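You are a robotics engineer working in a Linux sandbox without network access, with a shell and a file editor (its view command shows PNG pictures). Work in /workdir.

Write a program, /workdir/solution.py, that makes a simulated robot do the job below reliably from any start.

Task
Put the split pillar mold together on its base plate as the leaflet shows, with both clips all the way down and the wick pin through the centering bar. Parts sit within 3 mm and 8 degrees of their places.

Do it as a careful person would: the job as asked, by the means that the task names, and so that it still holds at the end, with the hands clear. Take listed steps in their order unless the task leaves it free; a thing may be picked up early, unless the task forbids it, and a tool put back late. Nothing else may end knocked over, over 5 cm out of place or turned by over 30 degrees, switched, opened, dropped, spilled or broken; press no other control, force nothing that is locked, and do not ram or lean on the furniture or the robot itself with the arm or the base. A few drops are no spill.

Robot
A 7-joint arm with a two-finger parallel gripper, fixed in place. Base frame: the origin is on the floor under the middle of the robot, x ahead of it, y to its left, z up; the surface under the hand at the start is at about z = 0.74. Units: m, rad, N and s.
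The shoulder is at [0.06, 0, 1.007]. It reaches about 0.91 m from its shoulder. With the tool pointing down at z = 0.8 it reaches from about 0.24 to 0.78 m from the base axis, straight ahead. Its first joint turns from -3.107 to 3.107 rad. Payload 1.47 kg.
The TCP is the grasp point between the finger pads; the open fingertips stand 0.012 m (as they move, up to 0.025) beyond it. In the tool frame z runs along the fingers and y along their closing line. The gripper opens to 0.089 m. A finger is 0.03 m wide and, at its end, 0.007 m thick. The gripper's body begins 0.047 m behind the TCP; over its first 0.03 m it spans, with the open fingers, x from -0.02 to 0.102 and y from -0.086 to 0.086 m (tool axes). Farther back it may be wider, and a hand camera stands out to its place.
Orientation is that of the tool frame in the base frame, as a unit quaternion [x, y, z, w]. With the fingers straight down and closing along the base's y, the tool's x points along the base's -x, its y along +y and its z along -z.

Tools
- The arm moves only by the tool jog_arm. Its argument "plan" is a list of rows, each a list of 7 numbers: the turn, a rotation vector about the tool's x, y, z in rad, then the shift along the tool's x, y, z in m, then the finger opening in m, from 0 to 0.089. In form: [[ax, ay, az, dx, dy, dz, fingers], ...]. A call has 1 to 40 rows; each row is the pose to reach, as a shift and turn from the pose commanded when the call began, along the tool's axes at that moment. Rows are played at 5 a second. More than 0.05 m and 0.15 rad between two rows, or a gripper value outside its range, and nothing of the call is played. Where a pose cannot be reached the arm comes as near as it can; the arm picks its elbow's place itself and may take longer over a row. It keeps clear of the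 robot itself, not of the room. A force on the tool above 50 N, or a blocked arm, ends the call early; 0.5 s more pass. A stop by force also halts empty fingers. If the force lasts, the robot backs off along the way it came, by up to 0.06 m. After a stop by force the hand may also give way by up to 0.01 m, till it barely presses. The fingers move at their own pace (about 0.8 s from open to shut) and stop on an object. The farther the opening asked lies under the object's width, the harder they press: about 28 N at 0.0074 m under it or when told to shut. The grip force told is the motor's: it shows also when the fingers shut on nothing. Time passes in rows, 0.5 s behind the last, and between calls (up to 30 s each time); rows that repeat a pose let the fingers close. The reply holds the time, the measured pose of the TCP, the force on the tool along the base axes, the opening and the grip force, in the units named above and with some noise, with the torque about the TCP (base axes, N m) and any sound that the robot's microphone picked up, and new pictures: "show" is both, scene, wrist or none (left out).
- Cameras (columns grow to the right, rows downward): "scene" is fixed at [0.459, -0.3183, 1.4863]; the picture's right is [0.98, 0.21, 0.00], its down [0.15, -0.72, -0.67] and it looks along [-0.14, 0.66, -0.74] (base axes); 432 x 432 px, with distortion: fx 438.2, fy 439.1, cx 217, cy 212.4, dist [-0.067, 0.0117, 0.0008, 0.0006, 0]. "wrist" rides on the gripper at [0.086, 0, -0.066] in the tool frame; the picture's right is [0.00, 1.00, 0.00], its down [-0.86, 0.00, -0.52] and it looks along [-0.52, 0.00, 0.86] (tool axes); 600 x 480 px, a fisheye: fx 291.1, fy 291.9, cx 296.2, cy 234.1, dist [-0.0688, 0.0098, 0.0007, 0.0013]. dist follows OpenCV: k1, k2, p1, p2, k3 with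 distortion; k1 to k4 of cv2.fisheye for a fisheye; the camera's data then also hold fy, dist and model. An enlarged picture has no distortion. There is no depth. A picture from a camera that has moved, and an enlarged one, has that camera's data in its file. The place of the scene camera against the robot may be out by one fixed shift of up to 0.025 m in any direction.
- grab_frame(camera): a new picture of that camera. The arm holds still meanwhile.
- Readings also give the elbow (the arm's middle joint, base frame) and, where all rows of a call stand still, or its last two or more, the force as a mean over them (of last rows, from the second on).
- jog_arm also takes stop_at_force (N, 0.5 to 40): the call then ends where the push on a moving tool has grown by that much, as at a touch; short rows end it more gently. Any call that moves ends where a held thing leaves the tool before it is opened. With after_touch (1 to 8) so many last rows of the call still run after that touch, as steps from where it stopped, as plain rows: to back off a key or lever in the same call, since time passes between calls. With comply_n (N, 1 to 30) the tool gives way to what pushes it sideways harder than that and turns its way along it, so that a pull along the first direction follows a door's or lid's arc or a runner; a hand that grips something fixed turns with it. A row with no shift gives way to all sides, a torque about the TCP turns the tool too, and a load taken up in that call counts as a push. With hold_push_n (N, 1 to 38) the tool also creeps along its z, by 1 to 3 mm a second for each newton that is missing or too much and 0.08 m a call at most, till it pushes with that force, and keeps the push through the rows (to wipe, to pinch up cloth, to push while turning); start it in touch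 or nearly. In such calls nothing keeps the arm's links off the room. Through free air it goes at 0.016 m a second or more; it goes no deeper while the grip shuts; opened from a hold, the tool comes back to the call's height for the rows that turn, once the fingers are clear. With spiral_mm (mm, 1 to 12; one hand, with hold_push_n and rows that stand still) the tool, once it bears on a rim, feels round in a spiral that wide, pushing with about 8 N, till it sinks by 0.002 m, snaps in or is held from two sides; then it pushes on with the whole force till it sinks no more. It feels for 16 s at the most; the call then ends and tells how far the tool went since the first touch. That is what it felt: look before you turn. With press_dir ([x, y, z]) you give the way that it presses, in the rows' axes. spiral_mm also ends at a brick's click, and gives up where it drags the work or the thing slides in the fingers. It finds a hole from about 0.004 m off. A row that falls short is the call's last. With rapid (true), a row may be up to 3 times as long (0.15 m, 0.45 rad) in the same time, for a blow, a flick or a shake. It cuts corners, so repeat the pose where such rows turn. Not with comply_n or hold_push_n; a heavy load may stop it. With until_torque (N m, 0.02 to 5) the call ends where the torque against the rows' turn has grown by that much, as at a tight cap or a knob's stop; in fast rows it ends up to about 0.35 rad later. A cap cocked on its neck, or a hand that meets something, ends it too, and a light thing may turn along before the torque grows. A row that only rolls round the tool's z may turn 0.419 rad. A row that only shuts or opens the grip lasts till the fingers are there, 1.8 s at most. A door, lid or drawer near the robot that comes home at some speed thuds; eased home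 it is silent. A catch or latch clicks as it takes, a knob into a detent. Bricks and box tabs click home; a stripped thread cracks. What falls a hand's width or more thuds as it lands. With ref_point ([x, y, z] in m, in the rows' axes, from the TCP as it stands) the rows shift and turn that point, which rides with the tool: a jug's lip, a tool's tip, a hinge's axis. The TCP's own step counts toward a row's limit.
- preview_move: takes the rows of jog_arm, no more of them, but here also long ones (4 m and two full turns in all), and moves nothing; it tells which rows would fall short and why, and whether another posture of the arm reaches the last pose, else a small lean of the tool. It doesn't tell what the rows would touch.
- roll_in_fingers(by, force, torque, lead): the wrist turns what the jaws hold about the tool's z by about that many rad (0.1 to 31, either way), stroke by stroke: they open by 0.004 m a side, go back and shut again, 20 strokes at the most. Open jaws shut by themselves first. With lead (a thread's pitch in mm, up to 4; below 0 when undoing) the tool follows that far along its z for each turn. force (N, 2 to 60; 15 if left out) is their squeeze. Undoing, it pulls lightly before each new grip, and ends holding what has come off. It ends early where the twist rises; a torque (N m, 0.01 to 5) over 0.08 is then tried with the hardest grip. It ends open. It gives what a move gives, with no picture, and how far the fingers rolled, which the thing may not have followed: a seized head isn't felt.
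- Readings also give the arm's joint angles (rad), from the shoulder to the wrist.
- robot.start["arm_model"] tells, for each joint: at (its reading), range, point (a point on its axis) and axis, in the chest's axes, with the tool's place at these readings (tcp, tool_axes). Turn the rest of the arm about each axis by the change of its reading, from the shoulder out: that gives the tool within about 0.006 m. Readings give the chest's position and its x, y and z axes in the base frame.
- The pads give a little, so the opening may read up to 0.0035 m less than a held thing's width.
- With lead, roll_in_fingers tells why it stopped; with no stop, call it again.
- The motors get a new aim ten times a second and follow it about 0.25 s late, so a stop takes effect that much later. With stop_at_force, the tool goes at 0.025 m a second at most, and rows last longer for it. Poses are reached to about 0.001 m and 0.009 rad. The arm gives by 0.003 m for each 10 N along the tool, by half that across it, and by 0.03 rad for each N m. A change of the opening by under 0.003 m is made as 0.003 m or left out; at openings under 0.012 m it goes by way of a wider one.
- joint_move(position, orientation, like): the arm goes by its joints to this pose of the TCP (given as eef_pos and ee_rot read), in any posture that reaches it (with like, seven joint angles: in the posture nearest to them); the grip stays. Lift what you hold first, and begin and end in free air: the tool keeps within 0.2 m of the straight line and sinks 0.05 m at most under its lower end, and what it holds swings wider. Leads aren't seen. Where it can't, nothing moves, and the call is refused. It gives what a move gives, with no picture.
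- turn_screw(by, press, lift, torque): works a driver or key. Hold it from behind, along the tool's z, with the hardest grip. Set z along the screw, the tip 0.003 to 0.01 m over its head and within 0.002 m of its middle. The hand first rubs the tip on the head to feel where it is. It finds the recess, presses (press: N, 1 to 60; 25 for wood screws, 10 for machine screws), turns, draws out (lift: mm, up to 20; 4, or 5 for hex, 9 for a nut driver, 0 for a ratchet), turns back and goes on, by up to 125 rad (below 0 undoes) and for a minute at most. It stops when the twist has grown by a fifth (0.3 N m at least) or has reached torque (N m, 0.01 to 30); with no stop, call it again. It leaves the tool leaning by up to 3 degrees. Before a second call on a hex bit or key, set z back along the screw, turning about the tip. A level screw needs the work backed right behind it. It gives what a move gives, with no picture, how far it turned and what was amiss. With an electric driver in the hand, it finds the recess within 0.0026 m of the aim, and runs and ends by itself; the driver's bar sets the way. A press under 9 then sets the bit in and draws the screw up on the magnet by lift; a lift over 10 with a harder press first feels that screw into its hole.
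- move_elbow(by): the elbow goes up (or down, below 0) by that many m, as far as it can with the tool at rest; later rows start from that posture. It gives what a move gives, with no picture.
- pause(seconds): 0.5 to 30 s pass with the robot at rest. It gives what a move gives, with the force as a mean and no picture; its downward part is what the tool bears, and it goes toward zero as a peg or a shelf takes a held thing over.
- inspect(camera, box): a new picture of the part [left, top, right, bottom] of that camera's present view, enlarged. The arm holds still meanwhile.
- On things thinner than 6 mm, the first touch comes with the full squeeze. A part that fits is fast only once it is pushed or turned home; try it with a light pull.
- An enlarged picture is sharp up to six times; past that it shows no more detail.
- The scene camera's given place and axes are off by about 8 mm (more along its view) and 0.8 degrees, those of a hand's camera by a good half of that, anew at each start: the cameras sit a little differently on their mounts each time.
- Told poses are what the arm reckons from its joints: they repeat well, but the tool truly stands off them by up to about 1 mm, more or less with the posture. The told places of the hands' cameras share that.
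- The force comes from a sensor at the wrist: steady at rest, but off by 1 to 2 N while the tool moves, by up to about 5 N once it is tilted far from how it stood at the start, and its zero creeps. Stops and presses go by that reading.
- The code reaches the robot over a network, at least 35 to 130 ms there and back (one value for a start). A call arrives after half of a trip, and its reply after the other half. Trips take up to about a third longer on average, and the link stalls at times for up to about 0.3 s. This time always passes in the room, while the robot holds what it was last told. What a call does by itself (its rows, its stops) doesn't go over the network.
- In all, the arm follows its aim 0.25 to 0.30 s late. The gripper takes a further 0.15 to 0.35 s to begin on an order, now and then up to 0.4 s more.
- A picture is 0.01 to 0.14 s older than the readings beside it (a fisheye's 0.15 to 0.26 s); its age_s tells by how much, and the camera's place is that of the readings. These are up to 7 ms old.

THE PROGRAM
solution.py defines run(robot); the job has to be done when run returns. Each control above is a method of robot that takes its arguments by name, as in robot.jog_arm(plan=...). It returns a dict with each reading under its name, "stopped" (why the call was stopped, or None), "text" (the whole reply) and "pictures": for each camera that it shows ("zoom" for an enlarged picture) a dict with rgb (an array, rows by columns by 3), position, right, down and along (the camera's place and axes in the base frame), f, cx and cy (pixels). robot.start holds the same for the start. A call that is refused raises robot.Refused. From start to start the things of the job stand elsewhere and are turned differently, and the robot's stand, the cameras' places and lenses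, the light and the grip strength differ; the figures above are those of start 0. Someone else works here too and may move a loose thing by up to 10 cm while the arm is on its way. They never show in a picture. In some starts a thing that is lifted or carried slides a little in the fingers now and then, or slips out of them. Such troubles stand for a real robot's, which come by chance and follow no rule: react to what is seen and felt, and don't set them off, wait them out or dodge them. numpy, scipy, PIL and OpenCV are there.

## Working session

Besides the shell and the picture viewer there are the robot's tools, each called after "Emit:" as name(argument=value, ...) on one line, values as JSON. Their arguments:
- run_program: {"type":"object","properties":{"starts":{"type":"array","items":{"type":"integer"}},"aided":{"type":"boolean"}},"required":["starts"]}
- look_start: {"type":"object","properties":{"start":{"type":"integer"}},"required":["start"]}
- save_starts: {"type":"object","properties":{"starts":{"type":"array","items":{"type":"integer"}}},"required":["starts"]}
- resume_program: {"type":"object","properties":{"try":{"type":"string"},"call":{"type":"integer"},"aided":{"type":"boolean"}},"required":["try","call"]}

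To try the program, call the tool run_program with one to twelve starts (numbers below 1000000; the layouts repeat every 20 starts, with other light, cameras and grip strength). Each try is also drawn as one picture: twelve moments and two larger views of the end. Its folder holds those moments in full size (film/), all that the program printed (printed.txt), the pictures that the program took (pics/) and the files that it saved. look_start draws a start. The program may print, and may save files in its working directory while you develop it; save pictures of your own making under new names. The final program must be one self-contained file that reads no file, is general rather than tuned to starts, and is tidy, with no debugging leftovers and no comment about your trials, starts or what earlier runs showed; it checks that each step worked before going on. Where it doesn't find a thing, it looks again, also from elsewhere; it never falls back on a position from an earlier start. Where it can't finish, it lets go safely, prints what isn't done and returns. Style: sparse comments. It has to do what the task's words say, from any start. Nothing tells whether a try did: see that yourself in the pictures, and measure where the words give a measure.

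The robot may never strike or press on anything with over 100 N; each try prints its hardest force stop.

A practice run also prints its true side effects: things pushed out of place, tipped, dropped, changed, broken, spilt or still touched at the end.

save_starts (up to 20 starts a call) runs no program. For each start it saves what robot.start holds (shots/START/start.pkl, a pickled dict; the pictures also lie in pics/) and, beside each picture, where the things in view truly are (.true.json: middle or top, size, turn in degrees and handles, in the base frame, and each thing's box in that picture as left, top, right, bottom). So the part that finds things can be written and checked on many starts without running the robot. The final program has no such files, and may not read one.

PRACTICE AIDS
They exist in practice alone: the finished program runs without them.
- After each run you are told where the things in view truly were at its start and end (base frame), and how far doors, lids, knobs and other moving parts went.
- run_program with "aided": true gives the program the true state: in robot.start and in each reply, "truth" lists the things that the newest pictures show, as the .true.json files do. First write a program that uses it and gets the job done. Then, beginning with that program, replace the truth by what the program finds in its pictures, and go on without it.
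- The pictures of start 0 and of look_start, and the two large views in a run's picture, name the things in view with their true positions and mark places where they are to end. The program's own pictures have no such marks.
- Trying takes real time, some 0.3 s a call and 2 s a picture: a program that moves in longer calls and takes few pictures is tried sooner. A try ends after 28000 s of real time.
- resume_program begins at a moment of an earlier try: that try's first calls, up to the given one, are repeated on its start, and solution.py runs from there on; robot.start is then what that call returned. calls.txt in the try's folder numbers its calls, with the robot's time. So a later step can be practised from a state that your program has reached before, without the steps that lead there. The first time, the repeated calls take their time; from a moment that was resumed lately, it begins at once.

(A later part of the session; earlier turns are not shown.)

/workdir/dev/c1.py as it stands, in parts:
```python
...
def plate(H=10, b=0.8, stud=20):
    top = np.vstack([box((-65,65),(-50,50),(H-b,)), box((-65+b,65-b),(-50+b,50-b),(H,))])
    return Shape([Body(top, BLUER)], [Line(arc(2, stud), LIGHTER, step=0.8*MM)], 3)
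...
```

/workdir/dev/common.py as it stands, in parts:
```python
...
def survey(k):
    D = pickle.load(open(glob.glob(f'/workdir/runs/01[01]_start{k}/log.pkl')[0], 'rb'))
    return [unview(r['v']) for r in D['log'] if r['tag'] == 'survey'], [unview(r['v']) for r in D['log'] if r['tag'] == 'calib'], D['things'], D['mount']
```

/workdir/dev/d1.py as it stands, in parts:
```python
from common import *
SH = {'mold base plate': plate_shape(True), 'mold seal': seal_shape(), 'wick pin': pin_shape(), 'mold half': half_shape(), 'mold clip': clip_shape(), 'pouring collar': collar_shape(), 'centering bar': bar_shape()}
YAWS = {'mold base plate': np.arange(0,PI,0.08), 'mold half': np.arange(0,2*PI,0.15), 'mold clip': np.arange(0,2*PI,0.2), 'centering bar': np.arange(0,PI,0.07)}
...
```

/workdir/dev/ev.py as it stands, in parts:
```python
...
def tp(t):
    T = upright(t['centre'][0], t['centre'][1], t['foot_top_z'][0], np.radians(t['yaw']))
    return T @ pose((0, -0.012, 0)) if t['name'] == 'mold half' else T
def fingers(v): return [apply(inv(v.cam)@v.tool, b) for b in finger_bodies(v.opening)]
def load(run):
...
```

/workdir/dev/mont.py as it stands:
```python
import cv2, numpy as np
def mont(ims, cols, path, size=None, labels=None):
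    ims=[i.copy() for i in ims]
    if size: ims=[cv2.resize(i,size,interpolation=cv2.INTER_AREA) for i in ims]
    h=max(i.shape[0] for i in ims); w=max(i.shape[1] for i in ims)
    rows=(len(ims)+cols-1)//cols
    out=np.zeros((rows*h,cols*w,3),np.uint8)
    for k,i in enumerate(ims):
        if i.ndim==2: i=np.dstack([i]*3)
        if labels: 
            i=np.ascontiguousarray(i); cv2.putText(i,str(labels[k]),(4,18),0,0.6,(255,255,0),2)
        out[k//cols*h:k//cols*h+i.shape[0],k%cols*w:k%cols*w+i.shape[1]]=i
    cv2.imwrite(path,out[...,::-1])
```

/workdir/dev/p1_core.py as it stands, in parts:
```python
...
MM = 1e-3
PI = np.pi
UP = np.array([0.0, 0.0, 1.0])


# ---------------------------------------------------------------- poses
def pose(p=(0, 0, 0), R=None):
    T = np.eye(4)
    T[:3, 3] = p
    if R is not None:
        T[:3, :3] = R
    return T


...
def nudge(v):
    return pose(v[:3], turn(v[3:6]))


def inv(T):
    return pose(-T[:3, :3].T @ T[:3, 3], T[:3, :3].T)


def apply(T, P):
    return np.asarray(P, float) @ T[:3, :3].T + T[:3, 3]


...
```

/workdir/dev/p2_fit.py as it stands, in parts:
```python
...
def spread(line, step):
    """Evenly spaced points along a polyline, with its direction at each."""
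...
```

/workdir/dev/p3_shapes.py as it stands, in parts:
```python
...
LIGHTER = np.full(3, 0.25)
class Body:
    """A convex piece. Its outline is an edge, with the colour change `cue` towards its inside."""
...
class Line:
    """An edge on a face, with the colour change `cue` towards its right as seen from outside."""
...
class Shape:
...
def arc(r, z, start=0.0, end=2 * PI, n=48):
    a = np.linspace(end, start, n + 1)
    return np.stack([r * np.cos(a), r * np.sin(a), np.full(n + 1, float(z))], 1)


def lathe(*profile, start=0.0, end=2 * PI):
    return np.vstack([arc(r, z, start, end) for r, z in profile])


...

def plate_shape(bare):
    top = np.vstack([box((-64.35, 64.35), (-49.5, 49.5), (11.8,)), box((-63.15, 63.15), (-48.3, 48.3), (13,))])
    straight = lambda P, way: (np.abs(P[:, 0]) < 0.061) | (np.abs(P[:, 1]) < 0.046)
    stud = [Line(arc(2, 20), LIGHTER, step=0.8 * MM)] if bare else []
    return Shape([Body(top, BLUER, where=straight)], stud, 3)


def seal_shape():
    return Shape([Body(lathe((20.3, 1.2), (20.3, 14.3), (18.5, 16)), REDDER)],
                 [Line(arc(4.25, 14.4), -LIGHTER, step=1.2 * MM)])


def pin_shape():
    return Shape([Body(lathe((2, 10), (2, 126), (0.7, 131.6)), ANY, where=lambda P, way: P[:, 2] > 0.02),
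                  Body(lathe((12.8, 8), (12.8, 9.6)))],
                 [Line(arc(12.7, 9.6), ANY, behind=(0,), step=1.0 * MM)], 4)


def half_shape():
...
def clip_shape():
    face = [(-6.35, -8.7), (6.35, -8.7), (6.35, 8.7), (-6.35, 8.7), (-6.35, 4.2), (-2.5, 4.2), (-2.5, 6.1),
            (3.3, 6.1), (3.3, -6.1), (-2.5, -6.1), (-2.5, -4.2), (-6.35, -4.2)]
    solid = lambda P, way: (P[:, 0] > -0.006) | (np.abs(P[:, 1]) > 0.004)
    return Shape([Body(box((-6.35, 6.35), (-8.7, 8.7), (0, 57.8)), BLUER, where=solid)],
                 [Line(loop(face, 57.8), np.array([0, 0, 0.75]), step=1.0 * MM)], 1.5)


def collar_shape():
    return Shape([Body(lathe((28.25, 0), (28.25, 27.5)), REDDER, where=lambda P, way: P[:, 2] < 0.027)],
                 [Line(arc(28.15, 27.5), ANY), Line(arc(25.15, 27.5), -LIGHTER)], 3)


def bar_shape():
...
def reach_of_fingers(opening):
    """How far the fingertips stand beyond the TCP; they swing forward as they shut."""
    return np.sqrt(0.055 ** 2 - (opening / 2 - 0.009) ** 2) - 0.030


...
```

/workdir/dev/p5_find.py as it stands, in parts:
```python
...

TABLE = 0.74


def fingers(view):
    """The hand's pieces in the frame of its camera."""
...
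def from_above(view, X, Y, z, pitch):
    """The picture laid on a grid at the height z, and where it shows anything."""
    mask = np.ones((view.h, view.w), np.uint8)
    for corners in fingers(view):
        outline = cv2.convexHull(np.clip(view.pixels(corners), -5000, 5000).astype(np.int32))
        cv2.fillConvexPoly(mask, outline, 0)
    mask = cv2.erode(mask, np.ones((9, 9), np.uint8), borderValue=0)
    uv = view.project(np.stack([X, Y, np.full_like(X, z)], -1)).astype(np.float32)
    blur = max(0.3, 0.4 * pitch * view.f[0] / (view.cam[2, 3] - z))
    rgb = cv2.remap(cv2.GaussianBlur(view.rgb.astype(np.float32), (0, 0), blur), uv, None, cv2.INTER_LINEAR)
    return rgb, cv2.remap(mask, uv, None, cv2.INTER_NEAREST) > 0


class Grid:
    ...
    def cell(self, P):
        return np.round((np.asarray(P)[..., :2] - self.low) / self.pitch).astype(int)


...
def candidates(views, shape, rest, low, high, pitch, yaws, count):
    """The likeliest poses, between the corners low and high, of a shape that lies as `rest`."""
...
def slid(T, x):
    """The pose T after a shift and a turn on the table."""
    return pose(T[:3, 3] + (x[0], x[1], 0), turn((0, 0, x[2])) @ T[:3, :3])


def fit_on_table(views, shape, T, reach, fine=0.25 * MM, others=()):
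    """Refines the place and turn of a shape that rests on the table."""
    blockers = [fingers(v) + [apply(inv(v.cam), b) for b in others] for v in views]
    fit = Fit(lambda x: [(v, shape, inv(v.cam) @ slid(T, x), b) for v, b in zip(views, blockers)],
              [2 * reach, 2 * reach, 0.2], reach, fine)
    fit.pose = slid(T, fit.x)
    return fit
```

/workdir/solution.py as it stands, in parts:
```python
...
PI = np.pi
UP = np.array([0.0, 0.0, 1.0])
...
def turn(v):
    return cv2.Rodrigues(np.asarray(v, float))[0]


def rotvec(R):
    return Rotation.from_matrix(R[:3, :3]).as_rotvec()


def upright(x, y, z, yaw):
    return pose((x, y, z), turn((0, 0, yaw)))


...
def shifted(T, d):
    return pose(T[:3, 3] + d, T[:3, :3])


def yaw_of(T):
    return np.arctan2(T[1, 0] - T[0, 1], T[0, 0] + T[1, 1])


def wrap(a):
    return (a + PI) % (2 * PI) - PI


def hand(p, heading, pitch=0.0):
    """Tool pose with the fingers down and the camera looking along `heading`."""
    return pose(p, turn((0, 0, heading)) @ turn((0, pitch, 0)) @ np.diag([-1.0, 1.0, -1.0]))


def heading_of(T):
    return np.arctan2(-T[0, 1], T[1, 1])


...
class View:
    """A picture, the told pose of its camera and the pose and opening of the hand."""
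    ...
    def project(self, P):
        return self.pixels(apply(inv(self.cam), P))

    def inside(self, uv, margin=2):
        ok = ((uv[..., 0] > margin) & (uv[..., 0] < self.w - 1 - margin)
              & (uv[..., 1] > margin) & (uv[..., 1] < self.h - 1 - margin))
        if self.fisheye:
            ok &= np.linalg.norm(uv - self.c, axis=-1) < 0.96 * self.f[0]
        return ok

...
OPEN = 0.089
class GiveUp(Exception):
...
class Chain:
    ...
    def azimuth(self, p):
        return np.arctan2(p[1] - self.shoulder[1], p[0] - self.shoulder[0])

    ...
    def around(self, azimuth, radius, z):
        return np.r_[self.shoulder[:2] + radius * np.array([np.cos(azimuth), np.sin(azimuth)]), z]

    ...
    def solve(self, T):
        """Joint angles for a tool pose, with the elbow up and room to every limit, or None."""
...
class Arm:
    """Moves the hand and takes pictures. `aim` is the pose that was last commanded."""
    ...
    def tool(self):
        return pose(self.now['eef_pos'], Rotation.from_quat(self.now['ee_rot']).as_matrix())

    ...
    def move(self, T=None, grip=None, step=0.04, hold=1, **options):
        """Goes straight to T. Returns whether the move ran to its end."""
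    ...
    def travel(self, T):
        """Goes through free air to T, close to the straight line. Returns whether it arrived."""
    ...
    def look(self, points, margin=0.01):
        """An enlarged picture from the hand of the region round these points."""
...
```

```bash
cd /workdir/dev; cat > b4.py <<'E'
from ev import *
import io, contextlib
D=[]
for run in ('008_start2', '008_start5', '008_start8', '008_start11'):
    with contextlib.redirect_stdout(io.StringIO()): L,M=load(run)
    D+=[(r,M) for r in L if '_' in r['tag']]
def test(n, sh, label):
    out={}
    for r,M in D:
        m,st=r['tag'].split('_'); v=r['v']
        if m!=n or st not in ('pre','gripped','held'): continue
        T0=tp([t for t in r['truth'] if t['name']==n][0]); G=inv(v.tool)@T0; c=pose((0,0,0.015))
        place=lambda x: c@nudge(x)@inv(c)@G
        f=Fit(lambda x: [(v, sh, inv(M)@place(x), fingers(v))], [0.003,0.001,0.004,0.02,0.1,0.05], 5*MM)
        out.setdefault(st,[]).append([*((place(f.x)[:3,3]-G[:3,3])*1e3)[[0,2]], np.degrees(f.x[4]), f.score])
    print(label, {k: np.mean(v,0).round(2).tolist() for k,v in out.items()})
for rb,zb,rt,face in ((20.3,1.2,18.5,0),(20.3,1.2,18.5,1),(20.3,1.8,18.3,1),(20.2,1.8,18.2,1),(20.1,1.5,18.2,1)):
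    lines=[Line(arc(4.25, 14.4), -LIGHTER, step=1.2 * MM)]+([Line(arc(rt,16),ANY)] if face else [])
    test('mold seal', Shape([Body(lathe((rb, zb), (rb, 16-(rb-rt)), (rt, 16)), REDDER)], lines), (rb,zb,rt,face))
for r in (12.7,12.85,13.0):
    test('wick pin', Shape([Body(lathe((2, 10), (2, 126), (0.7, 131.6)), ANY, where=lambda P, way: P[:, 2] > 0.02)],[Line(arc(r, 9.8), ANY, behind=(0,), step=1.0 * MM)], 4), r)
E
python3 b4.py
```

```text
(20.3, 1.2, 18.5, 0) {'pre': [-0.09, -0.37, 0.47, 0.86], 'gripped': [-1.53, 1.14, -0.37, 0.81], 'held': [-1.61, 1.38, -0.59, 0.84]}
(20.3, 1.2, 18.5, 1) {'pre': [-0.16, -0.38, 0.01, 0.77], 'gripped': [-1.67, 1.24, -0.45, 0.79], 'held': [-1.67, 1.42, -0.6, 0.8]}
(20.3, 1.8, 18.3, 1) {'pre': [0.27, -1.12, -0.26, 0.78], 'gripped': [-0.84, 0.46, -0.52, 0.78], 'held': [-0.87, 0.66, -0.68, 0.79]}
(20.2, 1.8, 18.2, 1) {'pre': [0.65, -1.78, -0.3, 0.77], 'gripped': [-0.54, 0.16, -0.63, 0.78], 'held': [-0.57, 0.36, -0.78, 0.79]}
(20.1, 1.5, 18.2, 1) {'pre': [0.82, -2.06, -0.21, 0.77], 'gripped': [-0.65, 0.23, -0.69, 0.79], 'held': [-0.65, 0.42, -0.82, 0.8]}
12.7 {'pre': [0.82, -2.11, -0.19, 0.74], 'gripped': [1.39, -2.52, 0.37, 0.78], 'held': [2.04, -4.69, 0.09, 0.82]}
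12.85 {'pre': [0.09, -0.03, -0.03, 0.74], 'gripped': [0.45, -0.6, 0.28, 0.78], 'held': [1.06, -2.72, -0.15, 0.82]}
13.0 {'pre': [-0.61, 1.98, 0.16, 0.73], 'gripped': [-0.47, 1.28, 0.18, 0.78], 'held': [0.09, -0.76, -0.33, 0.82]}
```

```bash
cd /workdir/dev; python3 - <<'E'
s=open('p3_shapes.py').read()
rep=[("lathe((20.3, 1.2), (20.3, 14.3), (18.5, 16))","lathe((20.2, 1.8), (20.2, 14), (18.25, 16))"),
("Body(lathe((12.8, 8), (12.8, 9.6)))","Body(lathe((13, 8), (13, 9.8)))"),("arc(12.7, 9.6)","arc(12.95, 9.8)")]
for a,b in rep:
    assert a in s, a
    s=s.replace(a,b)
s+='''

def hand_boxes(opening):
    """The hand as boxes (low corner, high corner) in the tool's frame; the two fingers come first."""
    w, z = opening / 2 / MM, reach_of_fingers(opening) / MM
    boxes = [((-15, w, z - 45), (15, w + 13, z)), ((-15, -w - 13, z - 45), (15, -w, z)),
             ((-13, w, z - 75), (13, w + 42, z - 48)), ((-13, -w - 42, z - 75), (13, -w, z - 48)),
             ((-20, -50, -140), (20, 50, -47)), ((20, -30, -140), (115, 30, -55)),
             ((-55, -30, -140), (-20, 30, -100))]
    return np.array(boxes) * MM


def columns(shape, T):
    """Points on the upright walls that rise from the table to the outline of each piece of a shape."""
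    points = []
    for body in shape.bodies:
        corners = apply(T, body.corners)
        outline = cv2.convexHull(corners[:, :2].astype(np.float32))[:, 0]
        rim, _ = spread(np.vstack([outline, outline[:1]]), 0.007)
        points += [np.c_[rim, np.full(len(rim), z)] for z in np.arange(corners[:, 2].max(), TABLE, -0.015)]
    return np.vstack(points)


def clearance(points, H, boxes):
    """The distance between these points and the boxes of a hand at the pose H."""
    Q = apply(inv(H), points)
    Q = Q[np.linalg.norm(Q, axis=1) < 0.2][:, None]
    out = np.maximum(np.maximum(boxes[:, 0] - Q, Q - boxes[:, 1]), 0)
    return np.linalg.norm(out, axis=2).min(initial=0.1)
'''
open('p3_shapes.py','w').write(s)
s=open('p5_find.py').read().replace("\nTABLE = 0.74\n\n","")
s+='''

class Clutter:
    """A map of where the pictures show no bare table."""

    def __init__(self, views, low, high):
        self.grid = Grid(low, high, 0.005)
        layers = [(area, np.log(rgb + 8), valid) for area, rgb, valid in self.grid.layers(views, TABLE)]
        tints = [np.diff(colour, axis=2) for _, colour, _ in layers]
        wood = np.median(np.vstack([t[l[2]] for t, l in zip(tints, layers)]), axis=0)
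        bare = np.zeros(self.grid.X.shape, np.uint8)
        for (area, _, valid), tint in zip(layers, tints):
            bare[area] |= valid & (np.abs(tint - wood) < [0.1, 0.17]).all(2)
        bare = cv2.morphologyEx(bare, cv2.MORPH_CLOSE, np.ones((3, 3), np.uint8))
        self.taken = 1 - cv2.morphologyEx(bare, cv2.MORPH_OPEN, np.ones((5, 5), np.uint8))

    def forget(self, p, radius):
        cv2.circle(self.taken, self.grid.cell(p).tolist(), int(radius / self.grid.pitch), 0, -1)

    def share(self, points):
        i, j = np.clip(self.grid.cell(points), 0, np.array(self.taken.shape[::-1]) - 1).T
        return self.taken[j, i].mean()
'''
open('p5_find.py','w').write(s)
s=open('p1_core.py').read().replace("UP = np.array([0.0, 0.0, 1.0])\n","UP = np.array([0.0, 0.0, 1.0])\nTABLE = 0.74\n")
open('p1_core.py','w').write(s)
E
python3 - <<'E'
from common import *
ims=[]
for k in (0,3,5,9,12,15,17,19):
    S,C,th,M0=survey(k)
    pts = np.array([v.cam[:3,3] for v in S]); low, high = pts.min(0)-0.35, pts.max(0)+0.35
    c=Clutter(S,low,high)
    im=np.zeros((*c.taken.shape,3),np.float32)
    for area,rgb,valid in c.grid.layers(S,TABLE): im[area][valid]=rgb[valid]
    im[c.taken>0]=im[c.taken>0]*0.6+[0,0,100]
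    ims.append(im.clip(0,255).astype(np.uint8)[::-1])
mont(ims,4,'../view/a.png',(400,450))
E
```

```text
(no output)
```

View /workdir/view/a.png

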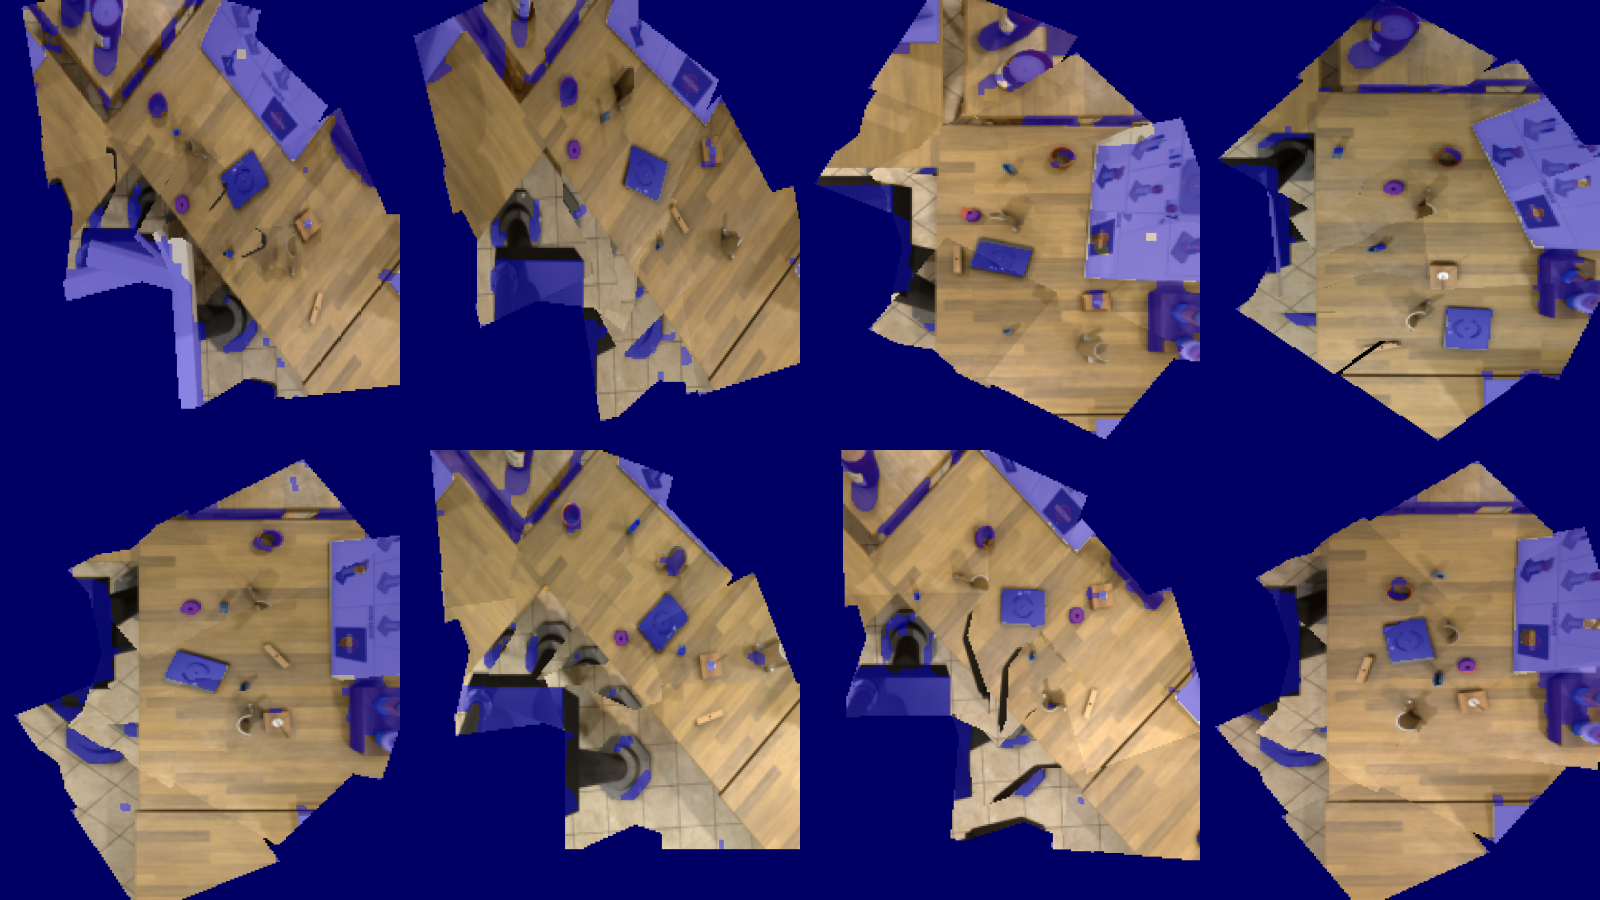

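```bash
cd /workdir/dev; python3 - <<'E'
s=open('p5_find.py').read()
s=s.replace("np.ones((9, 9), np.uint8), borderValue=0)","np.ones((int(0.04 * view.f[0]),) * 2, np.uint8))\n    mask[:3] = mask[-3:] = mask[:, :3] = mask[:, -3:] = 0")
open('p5_find.py','w').write(s)
s=open('p3_shapes.py').read()
s=s.replace("def plate_shape(bare):","def plate_shape():").replace("    stud = [Line(arc(2, 20), LIGHTER, step=0.8 * MM)] if bare else []\n","").replace("where=straight)], stud, 3)","where=straight)], [Line(arc(2, 20), LIGHTER, step=0.8 * MM)], 3)")
open('p3_shapes.py','w').write(s)
E
sed -i 's/plate_shape(True)/plate_shape()/' ev.py d1.py b1.py b3.py
cat > p6_job.py <<'E'


# ---------------------------------------------------------------- the parts and their seats

class Kind:
    """A kind of part and how it is gripped (mm).

    `grips` lists (cost, heading of the hand, x, y); `turns` counts the turns that look alike.
    """

    def __init__(self, name, shape, turns, width=0, gap=0, depth=0, grips=(), foot=0):
        self.name, self.shape, self.turns, self.grips = name, shape, turns, grips
        self.width, self.gap, self.depth, self.foot = width * MM, gap * MM, depth * MM, foot * MM
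        self.corners = np.vstack([b.corners for b in shape.bodies])
        self.height = self.corners[:, 2].max()
        self.radius = np.hypot(self.corners[:, 0], self.corners[:, 1]).max()
        self.round = turns > 2
        self.yaws = [0.0] if self.round else np.arange(0, 2 * PI / turns, min(0.2, 0.004 / self.radius))

    def grip(self, heading, x, y, pitch):
        """The pose of the hand in the part's frame."""
        G = hand((x * MM, y * MM, self.height - self.depth + 0.008 * abs(np.sin(pitch))), heading, pitch)
        return G @ pose((0, 0, -reach_of_fingers(self.width)))


PLATE = Kind('base plate', plate_shape(), 2)
SEAL = Kind('seal', seal_shape(), 24, width=39, gap=56, depth=8, grips=[(0, 0, 0, 0)])
PIN = Kind('wick pin', pin_shape(), 24, width=4, gap=26, depth=35, grips=[(0, 0, 0, 0)], foot=14)
HALF = Kind('half', half_shape(), 1, width=48.5, gap=62, depth=11, grips=[(0, -PI / 2, 0, 12), (2, PI / 2, 0, 12)])
CLIP = Kind('clip', clip_shape(), 1, width=17.5, gap=32, depth=18, grips=[(0, PI, 8, 0), (4, 0, 10, 0)])
COLLAR = Kind('collar', collar_shape(), 24, width=56.5, gap=72, depth=12, grips=[(0, 0, 0, 0)])
BAR = Kind('centering bar', bar_shape(), 2, width=16, gap=32, depth=9, grips=[(0, 0, 0, 0)])
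HOLDER = Shape([Body(lathe((42, -14), (42, 8)))])


class Seat:
    """Where a part ends on the plate, how high over that it is free, and the force that stops it."""

    def __init__(self, kind, x, z, yaw, free, force, push_fit=False):
        self.kind, self.free, self.force, self.push_fit = kind, free * MM, force, push_fit
        self.pose = upright(0, 0, 0.013, yaw) @ pose((x * MM, 0, z * MM))
        self.part = None


def leaflet_steps():
    return [[Seat(SEAL, 0, 0, 0, free=8, force=10, push_fit=True)],
            [Seat(PIN, 0, 8, 0, free=9, force=5)],
            [Seat(HALF, 0, 0, yaw, free=19, force=8) for yaw in (0, PI)],
            [Seat(CLIP, 33.6, 18, yaw, free=70, force=12, push_fit=True) for yaw in (0, PI)],
            [Seat(COLLAR, 0, 89, 0, free=12, force=8)],
            [Seat(BAR, 0, 110.4, 0, free=30, force=5)]]


class Part:
    def __init__(self, kind):
        self.kind, self.pose, self.seat = kind, None, None
        self.misses = []


class Plan:
    """A way to take a part to a seat: the hand in the part's frame, and the turns of both."""

    def __init__(self, cost, grip, roll, seat):
        self.cost, self.grip, self.roll, self.seat = cost, grip, roll, seat


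# ---------------------------------------------------------------- the job

class Job:
    CARRY = TABLE + 0.18
    GOOD = 0.42

    def __init__(self, robot):
        self.arm = Arm(robot)
        self.chain = self.arm.chain
        self.steps = leaflet_steps()
        self.parts = [Part(seat.kind) for step in self.steps for seat in step]
        self.plate = Part(PLATE)
        self.holder = self.clutter = self.held = self.in_hand = None
        self.calibrated = False
        scene = View(robot.start['pictures']['scene']).told
        self.middle = self.chain.azimuth(scene[:3, 3] + scene[:3, 2] * (TABLE - scene[2, 3]) / scene[2, 2])

    # ------------------------------------------------------------ moving

    def within_reach(self, H):
        """The pose H, leaning outward as far as is needed to reach it."""
        az = self.chain.azimuth(H[:3, 3])
        for lean in np.arange(0, 0.55, 0.1):
            X = pose(H[:3, 3], turn(lean * np.array([np.sin(az), -np.cos(az), 0])) @ H[:3, :3])
            if self.chain.solve(X) is not None:
                return X
        return None

    def over(self, H):
        """The pose over H at which the hand and what it holds pass above everything."""
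        lowest = H[2, 3] - 0.03
        if self.held:
            lowest = min(lowest, apply(H @ self.in_hand, self.held.kind.corners)[:, 2].min())
        high = shifted(H, UP * max(0, self.CARRY - lowest))
        X = self.within_reach(high)
        if X is None:
            X = self.within_reach(pose(self.chain.around(self.chain.azimuth(H[:3, 3]), 0.62, high[2, 3]), H[:3, :3]))
        return X

    def rise(self):
        X = self.over(self.arm.aim)
        if X is not None and X[2, 3] > self.arm.aim[2, 3] + MM:
            self.arm.move(X)

    def go(self, H):
        """Travels through free air to H. Returns whether the hand arrived."""
        if H is None or self.chain.solve(H) is None:
            return False
        self.rise()
        if self.arm.travel(H):
            return True
        az = self.chain.azimuth(self.arm.aim[:3, 3] + H[:3, 3])
        self.arm.travel(hand(self.chain.around(az, 0.42, TABLE + 0.33), az + PI))
        return self.arm.travel(H)

    # ------------------------------------------------------------ looking

    def overview(self, az, radius):
        """The pose from which the camera looks straight down on this spot."""
        return self.within_reach(hand(self.chain.around(az, np.clip(radius - 0.04, 0.3, 0.68), TABLE + 0.32), az + PI, 0.54))

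    def survey(self, radius, span):
        azimuths = self.middle + np.linspace(-span, span, 1 + int(round(2 * span / 0.3)))
        if self.chain.azimuth(self.arm.aim[:3, 3]) > self.middle:
            azimuths = azimuths[::-1]
        views = []
        for az in azimuths:
            if self.go(self.overview(az, radius)):
                self.arm.move()
                views += [self.arm.look(self.chain.around(az, radius + d, TABLE), 0.17) for d in (-0.1, 0.15)]
        return views

    def detect(self, part, views, low, high):
        """Sets the pose of a part to the best match between the corners low and high, if there is one."""
        kind, coarse = part.kind, 2.4 if part is self.plate else 1
        others = [p for p in self.parts if p is not part and p.pose is not None and p.kind is kind]
        best = 0.27
        for match, T in candidates(views, kind.shape, pose(UP * (TABLE + kind.foot)), low, high,
                                   1.25 * MM * coarse, kind.yaws, 6):
            near = [v for v in views if v.inside(v.project(T[:3, 3] + UP * kind.height / 2), -30)]
            if not near or any(np.linalg.norm((p.pose - T)[:2, 3]) < 0.02 for p in others):
                continue
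            fit = fit_on_table(near, kind.shape, T, 3 * MM * coarse, 0.5 * MM * coarse)
            match *= fit.score * 0.8 ** sum(np.linalg.norm((X - T)[:2, 3]) < 0.01 for X in part.misses)
            if match > best:
                best, part.pose = match, fit.pose
        if kind is PIN and part.pose is not None:
            self.holder = part.pose
        return part.pose is not None

    def calibrate(self, views):
        """Finds the true place of the hand's camera from pictures of the plate from all sides."""
        P = self.plate.pose
        near = [v for v in views if v.inside(v.project(P[:3, 3]))]
        az = self.chain.azimuth(P[:3, 3])
        for k, heading in enumerate(az + PI + np.linspace(-2.4, 2.4, 5)):
            if self.go(self.within_reach(hand(P[:3, 3] + UP * (0.26 if k % 2 else 0.21), heading))):
                self.arm.move()
                near.append(self.arm.look(apply(P, PLATE.corners), 0.02))
        mount = self.arm.mount
        fit = Fit(lambda x: [(v, PLATE.shape, inv(v.tool @ mount @ nudge(x[3:])) @ slid(P, x), fingers(v)) for v in near],
                  [0.01, 0.01, 0.05, 0.005, 0.005, 0.007, 0.008, 0.008, 0.008], 16 * MM, 0.3 * MM)
        self.calibrated = fit.score > self.GOOD
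        if not self.calibrated:
            self.plate.misses.append(P)
            self.plate.pose = None
            return
        self.arm.mount, self.plate.pose = mount @ nudge(fit.x[3:]), slid(P, fit.x)
        for view in views:
            view.cam = view.tool @ self.arm.mount

    def find_all(self):
        """Looks the bench over, wider and from other places each time, until no part is missing."""
        for radius, span in ((0.5, 0.9), (0.42, 1.35), (0.6, 1.2)):
            views = self.survey(radius, span)
            if not views:
                continue
            eyes = np.array([v.cam[:3, 3] for v in views])
            low, high = eyes.min(0) - 0.35, eyes.max(0) + 0.35
            for _ in range(3):
                if (self.plate.pose is not None or self.detect(self.plate, views, low, high)) and not self.calibrated:
                    self.calibrate(views)
            if self.calibrated:
                self.clutter = self.clutter or Clutter(views, low, high)
                if all([p.pose is not None or self.detect(p, views, low, high) for p in (self.plate, *self.parts)]):
                    return
        if self.plate.pose is None:
            raise GiveUp('the base plate was not found')

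    def find_again(self, part, spot):
        """Looks for a part that is no longer at this spot."""
        part.pose = None
        az, radius = self.chain.azimuth(spot), self.chain.radius(spot)
        views = []
        for side in (-0.04, 0.04):
            if self.go(self.overview(az + side / radius, radius)):
                self.arm.move(grip=None if self.held else OPEN, hold=2)
                views.append(self.arm.look(np.r_[spot[:2], TABLE], 0.2))
        if not (views and self.detect(part, views, spot - 0.16, spot + 0.16)):
            self.find_all()
        if part.pose is None:
            raise GiveUp(f'the {part.kind.name} was not found')

    def see(self, part, reach):
        """Refines the pose of a part that rests on the table. Returns whether it is there."""
        others = []
        if part is self.plate:
            others = [apply(p.pose, b.corners) for p in self.parts if p.seat for b in p.kind.shape.bodies]
            if self.held:
                others += [apply(self.arm.tool @ self.in_hand, b.corners) for b in self.held.kind.shape.bodies]
        view = self.arm.look(apply(part.pose, part.kind.corners), 0.006 + reach)
        fits = [fit_on_table([view], part.kind.shape, part.pose, r, others=others) for r in (reach, 3 * reach)]
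        fit = max(fits, key=lambda f: f.score)
        if fit.score < self.GOOD or fit.count < 25:
            return False
        if part is self.plate:
            for p in self.parts:
                if p.seat:
                    p.pose = fit.pose @ inv(part.pose) @ p.pose
        part.pose = fit.pose
        return True

    def see_held(self):
        """Measures how the held part sits in the fingers. Returns whether it is still there."""
        kind, mount = self.held.kind, self.arm.mount
        if abs(self.arm.opening - kind.width) > 0.003:
            return False
        view = self.arm.look(apply(self.arm.tool @ self.in_hand, kind.corners), 0.008)
        pad, blockers, best = pose((0, 0, 0.015)), fingers(view), None
        for z, pitch in ((0, 0), (0.005, 0), (0, 0.12), (0, -0.12), (0.005, 0.25), (0.005, -0.25)):
            at = lambda x: pad @ nudge(x + (0, 0, z, 0, pitch, 0)) @ inv(pad) @ self.in_hand
            fit = Fit(lambda x: [(view, kind.shape, inv(mount) @ at(x), blockers)],
                      [0.003, 0.001, 0.003, 0.02, 0.1, 0.05], 5 * MM)
            fit.pose = at(fit.x)
            if best is None or fit.score > best.score + 0.03:
                best = fit
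            if best.score > 0.62:
                break
        if best.score < self.GOOD:
            return False
        self.in_hand = best.pose
        return True

    # ------------------------------------------------------------ planning

    def obstacles(self, part):
        """Points on the things that stand about, and on the mold as far as it is built."""
        loose = [columns(p.kind.shape, p.pose) for p in self.parts if p is not part and p.pose is not None and not p.seat]
        if part.kind is not PIN and self.holder is not None:
            loose.append(columns(HOLDER, self.holder))
        built = [columns(p.kind.shape, p.pose) for p in (self.plate, *self.parts)
                 if p is self.plate or p is not part and p.seat]
        return np.vstack(loose + [np.zeros((1, 3))]), np.vstack(built)

    def risk(self, H, gap, loose, built):
        """The cost of bringing the hand down to H."""
        boxes = hand_boxes(gap)
        on_plate = np.linalg.norm((H - self.plate.pose)[:2, 3]) < 0.06
        room = min(clearance(loose, H, boxes), clearance(built, H, boxes[2 * on_plate:]))
        if room < 0.004:
            return np.inf
        rim = [(x, y, -0.06) for x in (0.07, 0.1, 0.13) for y in (-0.03, 0, 0.03)]
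        rim += [(0, s * (gap / 2 + y), -0.04) for s in (1, -1) for y in (0.03, 0.055)]
        return max(0, 0.025 - room) / 0.007 + 6 * self.clutter.share(apply(H, rim))

    def strain(self, H, lift):
        """The cost of the arm's posture from H to `lift` over it."""
        postures = [self.chain.solve(shifted(H, UP * z)) for z in (lift, 0)]
        return np.inf if any(q is None for q in postures) else 2 * max(abs(q[2]) for q in postures)

    def hover(self, seat):
        beside = seat.kind is HALF and any(p.seat for p in self.parts if p.kind is HALF)
        return (HALF.height if beside else seat.free) + 0.01

    def plan(self, part, seat):
        """The cheapest way to take a part to a seat, or None."""
        kind = part.kind
        for p in (self.plate, *self.parts):
            if p.pose is not None:
                self.clutter.forget(p.pose[:3, 3], p.kind.radius + 0.025)
        loose, built = self.obstacles(part)
        spins = [upright(0, 0, 0, a) for a in np.arange(kind.turns) * 2 * PI / kind.turns]
        az = self.chain.azimuth(part.pose[:3, 3])
        options = []
        for cost, heading, x, y in kind.grips:
            y += 3.5 * (kind is HALF and self.hover(seat) > HALF.height)
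            for spin in spins:
                off = yaw_of(part.pose @ spin) + heading - az
                for lean in (0, 0.1, 0.2, 0.3, 0.4, 0.5):
                    roll = pose(R=turn((np.clip(lean * np.sin(off), -0.15, 0.15), 0, 0)))
                    G = kind.grip(heading, x, y, -lean * np.cos(off))
                    H = part.pose @ spin @ G @ roll
                    total = cost + 10 * lean + self.risk(H, kind.gap, loose, built) + 0.2 * np.cos(off) ** 2
                    options.append((total + np.random.rand() * len(part.misses), spin, G, roll))
        best = None
        for cost, spin, G, roll in sorted(options, key=lambda o: o[0]):
            if cost >= (best.cost if best else np.inf):
                break
            cost += self.strain(part.pose @ spin @ G @ roll, kind.depth + 0.04)
            if cost == np.inf:
                continue
            ends = [(self.plate.pose @ seat.pose @ s @ G, s) for s in spins]
            ends = [(self.risk(H, kind.gap, loose, built) + 0.1 * abs(wrap(heading_of(H) - heading_of(part.pose @ spin @ G))), H, s)
                    for H, s in ends]
            for more, H, s in sorted(ends, key=lambda e: e[0]):
                if cost + more < (best.cost if best else np.inf):
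                    more += self.strain(H, self.hover(seat) + 0.02)
                if cost + more < (best.cost if best else np.inf):
                    best = Plan(cost + more, spin @ G, roll, seat.pose @ s @ inv(spin))
        return best

    def choose(self, seats):
        """Pairs the loose parts with the empty seats, and returns the pair to do first with its plan."""
        kind = seats[0].kind
        parts = [p for p in self.parts if p.kind is kind and not p.seat]
        if all(p.pose is None for p in parts):
            raise GiveUp(f'the {kind.name} was not found')
        orders = []
        for order in (parts, parts[::-1])[:len(parts)]:
            pairs = [(p, s, self.plan(p, s)) for p, s in zip(order, seats) if p.pose is not None]
            orders.append(sorted(pairs, key=lambda pair: pair[2].cost if pair[2] else 100))
        part, seat, plan = min(orders, key=lambda o: sum(p.cost if p else 100 for _, _, p in o))[0]
        if plan is None:
            raise GiveUp(f'the hand cannot get at the {kind.name}')
        return part, seat, plan

    # ------------------------------------------------------------ handling

    def pick(self, part, plan):
        """Takes a part up. Returns whether it is in the hand."""
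        arm, kind = self.arm, part.kind
        at = lambda lift: shifted(part.pose @ plan.grip @ plan.roll, UP * lift)
        if not self.go(self.over(at(0))):
            raise GiveUp(f'the arm cannot get to the {kind.name}')
        arm.move(at(kind.depth + 0.04), grip=kind.gap, hold=2)
        there = self.see(part, 4 * MM)
        there = there and arm.move(at(kind.depth + 0.012), step=0.01, hold=2) and self.see(part, 2 * MM)
        there = there and arm.move(at(kind.depth + 0.008)) and arm.move(at(0), step=0.004, stop_at_force=6)
        if there:
            arm.move(grip=0, hold=3)
            self.held, self.in_hand = part, inv(plan.grip)
            arm.move(shifted(arm.aim, UP * 0.02), step=0.005) if self.see_held() else self.release()
        if self.held:
            self.rise()
            return True
        arm.move(shifted(arm.aim, UP * (kind.depth + 0.02)), step=0.01)
        part.misses.append(part.pose)
        self.find_again(part, part.pose[:3, 3])
        return False

    def release(self):
        self.held.pose = self.arm.tool @ self.in_hand
        self.arm.move(grip=self.held.kind.gap, hold=3)
        self.held = None

    def insert(self, seat, plan):
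        """Lowers the held part into its seat. Returns False if it is no longer in the hand."""
        arm, kind, hover = self.arm, seat.kind, self.hover(seat)
        aside = 0.003 * (hover > HALF.height)

        def at(z, x=0.0, y=0.0):
            H = self.plate.pose @ plan.seat @ pose((0, aside * (z > seat.free + 0.003), z)) @ inv(self.in_hand)
            return shifted(H, turn((0, 0, heading_of(H))) @ (x, y, 0))

        for x, y in MM * np.array([(0, 0), (0, 0), (1.5, 0), (-1.5, 0), (0, 1.5), (0, -1.5), (3, 0), (-3, 0)]):
            for _ in range(5):
                if np.linalg.norm((arm.aim - at(hover))[:2, 3]) > 0.02 and not self.go(self.over(at(hover))):
                    if arm.opening > kind.width - 0.003:
                        raise GiveUp('the arm cannot get to the base plate')
                if not self.see_held():
                    return False
                arm.move(at(hover), step=0.025, hold=2)
                if not self.see_held():
                    return False
                if not self.see(self.plate, 3 * MM):
                    self.find_plate()
                elif np.linalg.norm((arm.aim - at(hover))[:3, 3]) < 0.003:
                    break
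            else:
                continue
            arm.move(at(hover, x, y))
            free = True
            if aside:
                free = arm.move(at(seat.free + 0.004, x, y), step=0.003, stop_at_force=seat.force)
                free = free and arm.move(at(seat.free + 0.002, x, y))
            if free:
                arm.move(at(-0.002, x, y), step=0.002, stop_at_force=seat.force)
            short = arm.tool[2, 3] - at(0)[2, 3]
            if short < (0.0045 if seat.push_fit else 0.003):
                return True
            arm.move(shifted(arm.aim, UP * (hover - short)), step=0.005)
        raise GiveUp(f'the {kind.name} does not go into its place')

    def find_plate(self):
        before = self.plate.pose
        self.find_again(self.plate, before[:3, 3])
        if abs(wrap(yaw_of(self.plate.pose) - yaw_of(before))) > PI / 2:
            self.plate.pose = self.plate.pose @ upright(0, 0, 0, PI)
        for p in self.parts:
            if p.seat:
                p.pose = self.plate.pose @ inv(before) @ p.pose

    def inspect_seat(self, part, home):
        """Measures a part against its place `home` on the plate: its shift and its turn, or None if unseen."""
        arm, kind = self.arm, part.kind
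        for attempt in range(3):
            if attempt:
                top = apply(self.plate.pose @ home, (0, 0, kind.height))
                heading = heading_of(arm.aim) + (0.8, -1.6)[attempt - 1]
                self.go(self.over(hand(top, heading)))
            arm.move(hold=1)
            self.see(self.plate, 2 * MM)
            T = self.plate.pose @ home
            view = arm.look(apply(T, kind.corners), 0.012)
            blockers = fingers(view)
            fits = [Fit(lambda x: [(view, kind.shape, inv(view.cam) @ T @ nudge(x + (0, 0, z, 0, 0, 0)), blockers)],
                        [0.001, 0.001, 0.005, 0.03, 0.03, 0.05], 3 * MM) for z in (0, 0.006)]
            k = int(fits[1].score > fits[0].score + 0.03)
            if fits[k].score > self.GOOD:
                x = fits[k].x + (0, 0, 0.006 * k, 0, 0, 0)
                part.pose = T @ nudge(x)
                return x
        return None

    def press(self, part, plan, force):
        """Pushes a part home with the fingertips."""
        arm, kind = self.arm, part.kind
        opening, x = (0.0115, 0.008) if kind is CLIP else (0.0, 0.0)
        top = apply(part.pose, (x, 0, kind.height))
        H = hand(top + UP * reach_of_fingers(opening), heading_of(part.pose @ plan.grip))
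        if np.linalg.norm((arm.aim - H)[:2, 3]) > 0.03 or abs(wrap(heading_of(arm.aim) - heading_of(H))) > 0.3:
            self.go(self.over(H))
        arm.move(shifted(H, UP * 0.03), grip=opening, hold=3)
        arm.move(shifted(H, UP * 0.004), step=0.01)
        arm.move(shifted(H, UP * -0.03), step=0.001, stop_at_force=force)
        arm.move(shifted(H, UP * 0.045), step=0.01)
        arm.move(grip=OPEN, hold=2)

    def place(self, part, seat, plan):
        """Puts the held part in its seat and checks that it sits there."""
        arm, kind = self.arm, part.kind
        inserted = self.insert(seat, plan)
        self.release()
        arm.move(shifted(arm.aim, UP * (kind.depth + 0.03)), step=0.015)
        if inserted:
            for force in (30, 40, None):
                if kind is SEAL and force == 30:
                    part.pose = self.plate.pose @ plan.seat @ pose((0, 0, 0.002))
                else:
                    off = self.inspect_seat(part, plan.seat)
                    if off is None:
                        break
                    centred = np.hypot(*off[:2]) < 0.0022 and np.linalg.norm(off[3:]) < 0.08
                    if centred and off[2] < 0.0018:
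                        part.seat, seat.part = seat, part
                        return
                    if not (centred and seat.push_fit and force):
                        return
                self.press(part, plan, force)
        self.find_again(part, part.pose[:3, 3])

    def let_go(self):
        """Sets down what is in the hand, where it came from, and moves the hand clear."""
        arm = self.arm
        if self.held:
            H = self.held.pose @ inv(self.in_hand)
            if self.go(self.over(H)):
                arm.move(shifted(H, UP * 0.03), step=0.02, stop_at_force=6)
                arm.move(shifted(H, UP * -0.002), step=0.003, stop_at_force=5)
            self.release()
        self.rise()
        arm.move(grip=OPEN, hold=2)

    def assemble(self):
        self.find_all()
        for step in self.steps:
            for _ in range(6 * len(step)):
                empty = [seat for seat in step if not seat.part]
                if not empty:
                    break
                part, seat, plan = self.choose(empty)
                if self.pick(part, plan):
                    self.place(part, seat, plan)
            if not all(seat.part for seat in step):
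                raise GiveUp(f'the {step[0].kind.name} could not be put in its place')


def run(robot):
    job = Job(robot)
    try:
        job.assemble()
    except (GiveUp, robot.Refused) as reason:
        print('Stopped:', reason)
    try:
        job.let_go()
    except robot.Refused as reason:
        print('The hand could not be moved clear:', reason)
    missing = [seat.kind.name for step in job.steps for seat in step if not seat.part]
    print('Not in place: ' + ', '.join(missing) if missing else 'The mold is put together.')
E
cat > dbg.py <<'E'


# ---- development wrapper
import pickle, time, traceback
np.set_printoptions(precision=1, suppress=True, linewidth=200)
LOG, LINES, BRIEF = [], [], []
def say(*a): LINES.append(' '.join(str(x) for x in a))
def _wrap(cls, name, fmt):
    f = getattr(cls, name)
    def g(self, *a, **k):
        arm = getattr(self, 'arm', self); t = arm.now['clock']
        r = f(self, *a, **k)
        s = fmt(self, a, k, r)
        if s: say('%5.0f' % t, name, s)
        return r
    setattr(cls, name, g)
FITS = []
_fi = Fit.__init__
def _fit(self, *a, **k):
    _fi(self, *a, **k); FITS.append(self); del FITS[:-8]
    for e, h in zip(self.edges, self.hits):
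        if e.count: e.view.__dict__.setdefault('marks', []).append((self.score, e.uv.astype(np.float32), h.astype(np.float32)))
Fit.__init__ = _fit
def _look(self, a, k, v):
    v.n = len(LOG); v.clock = self.now['clock']; LOG.append(v); del FITS[:]
_wrap(Arm, 'look', _look)
def sc(): return '#%d ' % (len(LOG)-1) + ' '.join('%.2f/%d' % (f.score, f.count) for f in FITS)
def P(T): return None if T is None else '%s %.1f' % (T[:3, 3]*1e3, np.degrees(yaw_of(T)))
def ev(s): BRIEF.append(s); return s
def _mv(self, a, k, r):
    n = self.now; extra = {q: v for q, v in n.items() if 'sound' in q or 'heard' in q}
    if not r or extra or 'stop_at_force' in k:
        if n['stopped'] and 'stop_at_force' not in k: ev('STOP '+n['stopped'][:60])
        return '%s z %.4f F %s o %.4f %s %s' % (r, n['eef_pos'][2], n['ft_force'], n['opening'], (n['stopped'] or '')[:70], extra or '')
_wrap(Arm, 'move', _mv)
_wrap(Arm, 'travel', lambda s, a, k, r: None if r else ev('TRAVEL FAILED %s %s' % (P(a[0]), s.now['stopped'])))
_j = Arm.jump
def _jump(self, T, q):
    try: return _j(self, T, q)
    except self.robot.Refused as e: say(ev('jump refused'), e, self.now['joint angles'], q*1.0); raise
Arm.jump = _jump
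_wrap(Job, 'detect', lambda s, a, k, r: '%s %s' % (a[0].kind.name, P(a[0].pose)))
_wrap(Job, 'calibrate', lambda s, a, k, r: '%s %s' % (FITS[-1].x*1e3, sc()))
_wrap(Job, 'find_again', lambda s, a, k, r: ev('again %s' % a[0].kind.name))
_wrap(Job, 'see', lambda s, a, k, r: '%s %s %s %s' % (a[0].kind.name, r or ev('unseen '+a[0].kind.name), P(a[0].pose), sc()))
def _held(s, a, k, r):
    X = s.in_hand
    return '%s o %.4f at %s tilt %s %s' % (r or ev('NOT HELD '+s.held.kind.name), s.arm.opening, X[:3, 3]*1e3, np.degrees(X[:2, 2]), sc())
_wrap(Job, 'see_held', _held)
_wrap(Job, 'choose', lambda s, a, k, r: '---- %s cost %.1f lean %s roll %.2f' % (r[0].kind.name, r[2].cost, np.degrees(np.arccos(-r[2].grip[2, 2])).round(), rotvec(r[2].roll)[0]))
_wrap(Job, 'inspect_seat', lambda s, a, k, r: '%s %s %s' % (a[0].kind.name, ev('UNSEEN IN SEAT '+a[0].kind.name) if r is None else np.r_[r[:3]*1e3, np.degrees(r[3:])], sc()))
_wrap(Job, 'press', lambda s, a, k, r: (a[0].kind is not SEAL or a[2] > 30) and ev('press %s %s' % (a[0].kind.name, a[2])))
_wrap(Job, 'place', lambda s, a, k, r: 'ok' if a[1].part else ev('NOT PLACED '+a[0].kind.name))
_run = run
def run(robot):
    t = time.time()
    try: _run(robot)
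    except Exception: print(traceback.format_exc()[-700:])
    open('trace.txt', 'w').write('\n'.join(LINES)+'\n')
    out = []
    for v in LOG:
        d = dict(v.__dict__); d['rgb'] = cv2.imencode('.jpg', d['rgb'], [cv2.IMWRITE_JPEG_QUALITY, 96, cv2.IMWRITE_JPEG_SAMPLING_FACTOR, cv2.IMWRITE_JPEG_SAMPLING_FACTOR_444])[1]; out.append(d)
    pickle.dump(out, open('views.pkl', 'wb'))
    print('; '.join(BRIEF)[:600], '| real %.0f s' % (time.time()-t))
E
cat > build.sh <<'E'
#!/bin/bash
cd /workdir/dev
if [ "$1" = final ]; then cat p[0-9]_*.py > ../solution.py; else cat p[0-9]_*.py dbg.py > ../solution.py; fi
python3 -m py_compile ../solution.py && wc -l ../solution.py
E
chmod +x build.sh; ./build.sh; df -h /workdir | tail -1; du -sh ../runs
```

```text
1281 ../solution.py
/dev/vda        252G  3.1G   79G   4% /
1.7G	../runs
```

Emit:
run_program(starts=[12])

```text
start 12: the program ran to its end; ended at 332 s after 255 calls; force stops 0; side effects: none; picture: runs/012_start12/film.png
truly, at the start (base frame, m): mold base plate middle [0.412, -0.076, 0.75], turned -21.0 degrees; mold seal middle [0.398, 0.127, 0.748], turned -65.0 degrees; wick pin middle [0.6, -0.229, 0.82], turned -86.0 degrees; mold half middle [0.553, 0.158, 0.79], turned -73.0 degrees; mold half middle [0.527, -0.214, 0.79], turned 85.0 degrees; mold clip middle [0.525, -0.117, 0.769], turned -67.0 degrees; mold clip middle [0.475, 0.137, 0.769], turned 80.0 degrees; pouring collar middle [0.579, 0.335, 0.754], turned 173.0 degrees; centering bar middle [0.599, -0.023, 0.748], turned -53.0 degrees; wick pin holder middle [0.6, -0.229, 0.751], turned -86.0 degrees
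truly, at the end (base frame, m): mold base plate middle [0.412, -0.076, 0.75], turned -21.0 degrees; wick pin middle [0.412, -0.076, 0.827], turned -91.0 degrees; mold half middle [0.416, -0.065, 0.803], turned -22.0 degrees; mold half middle [0.407, -0.087, 0.803], turned 158.0 degrees; mold clip middle [0.443, -0.089, 0.8], turned -21.0 degrees; mold clip middle [0.38, -0.063, 0.8], turned 159.0 degrees; pouring collar middle [0.411, -0.076, 0.856], turned -178.0 degrees; centering bar middle [0.411, -0.077, 0.871], turned -21.0 degrees; wick pin holder middle [0.599, -0.229, 0.751], turned -86.0 degrees
The mold is put together.
 | real 322 s
```

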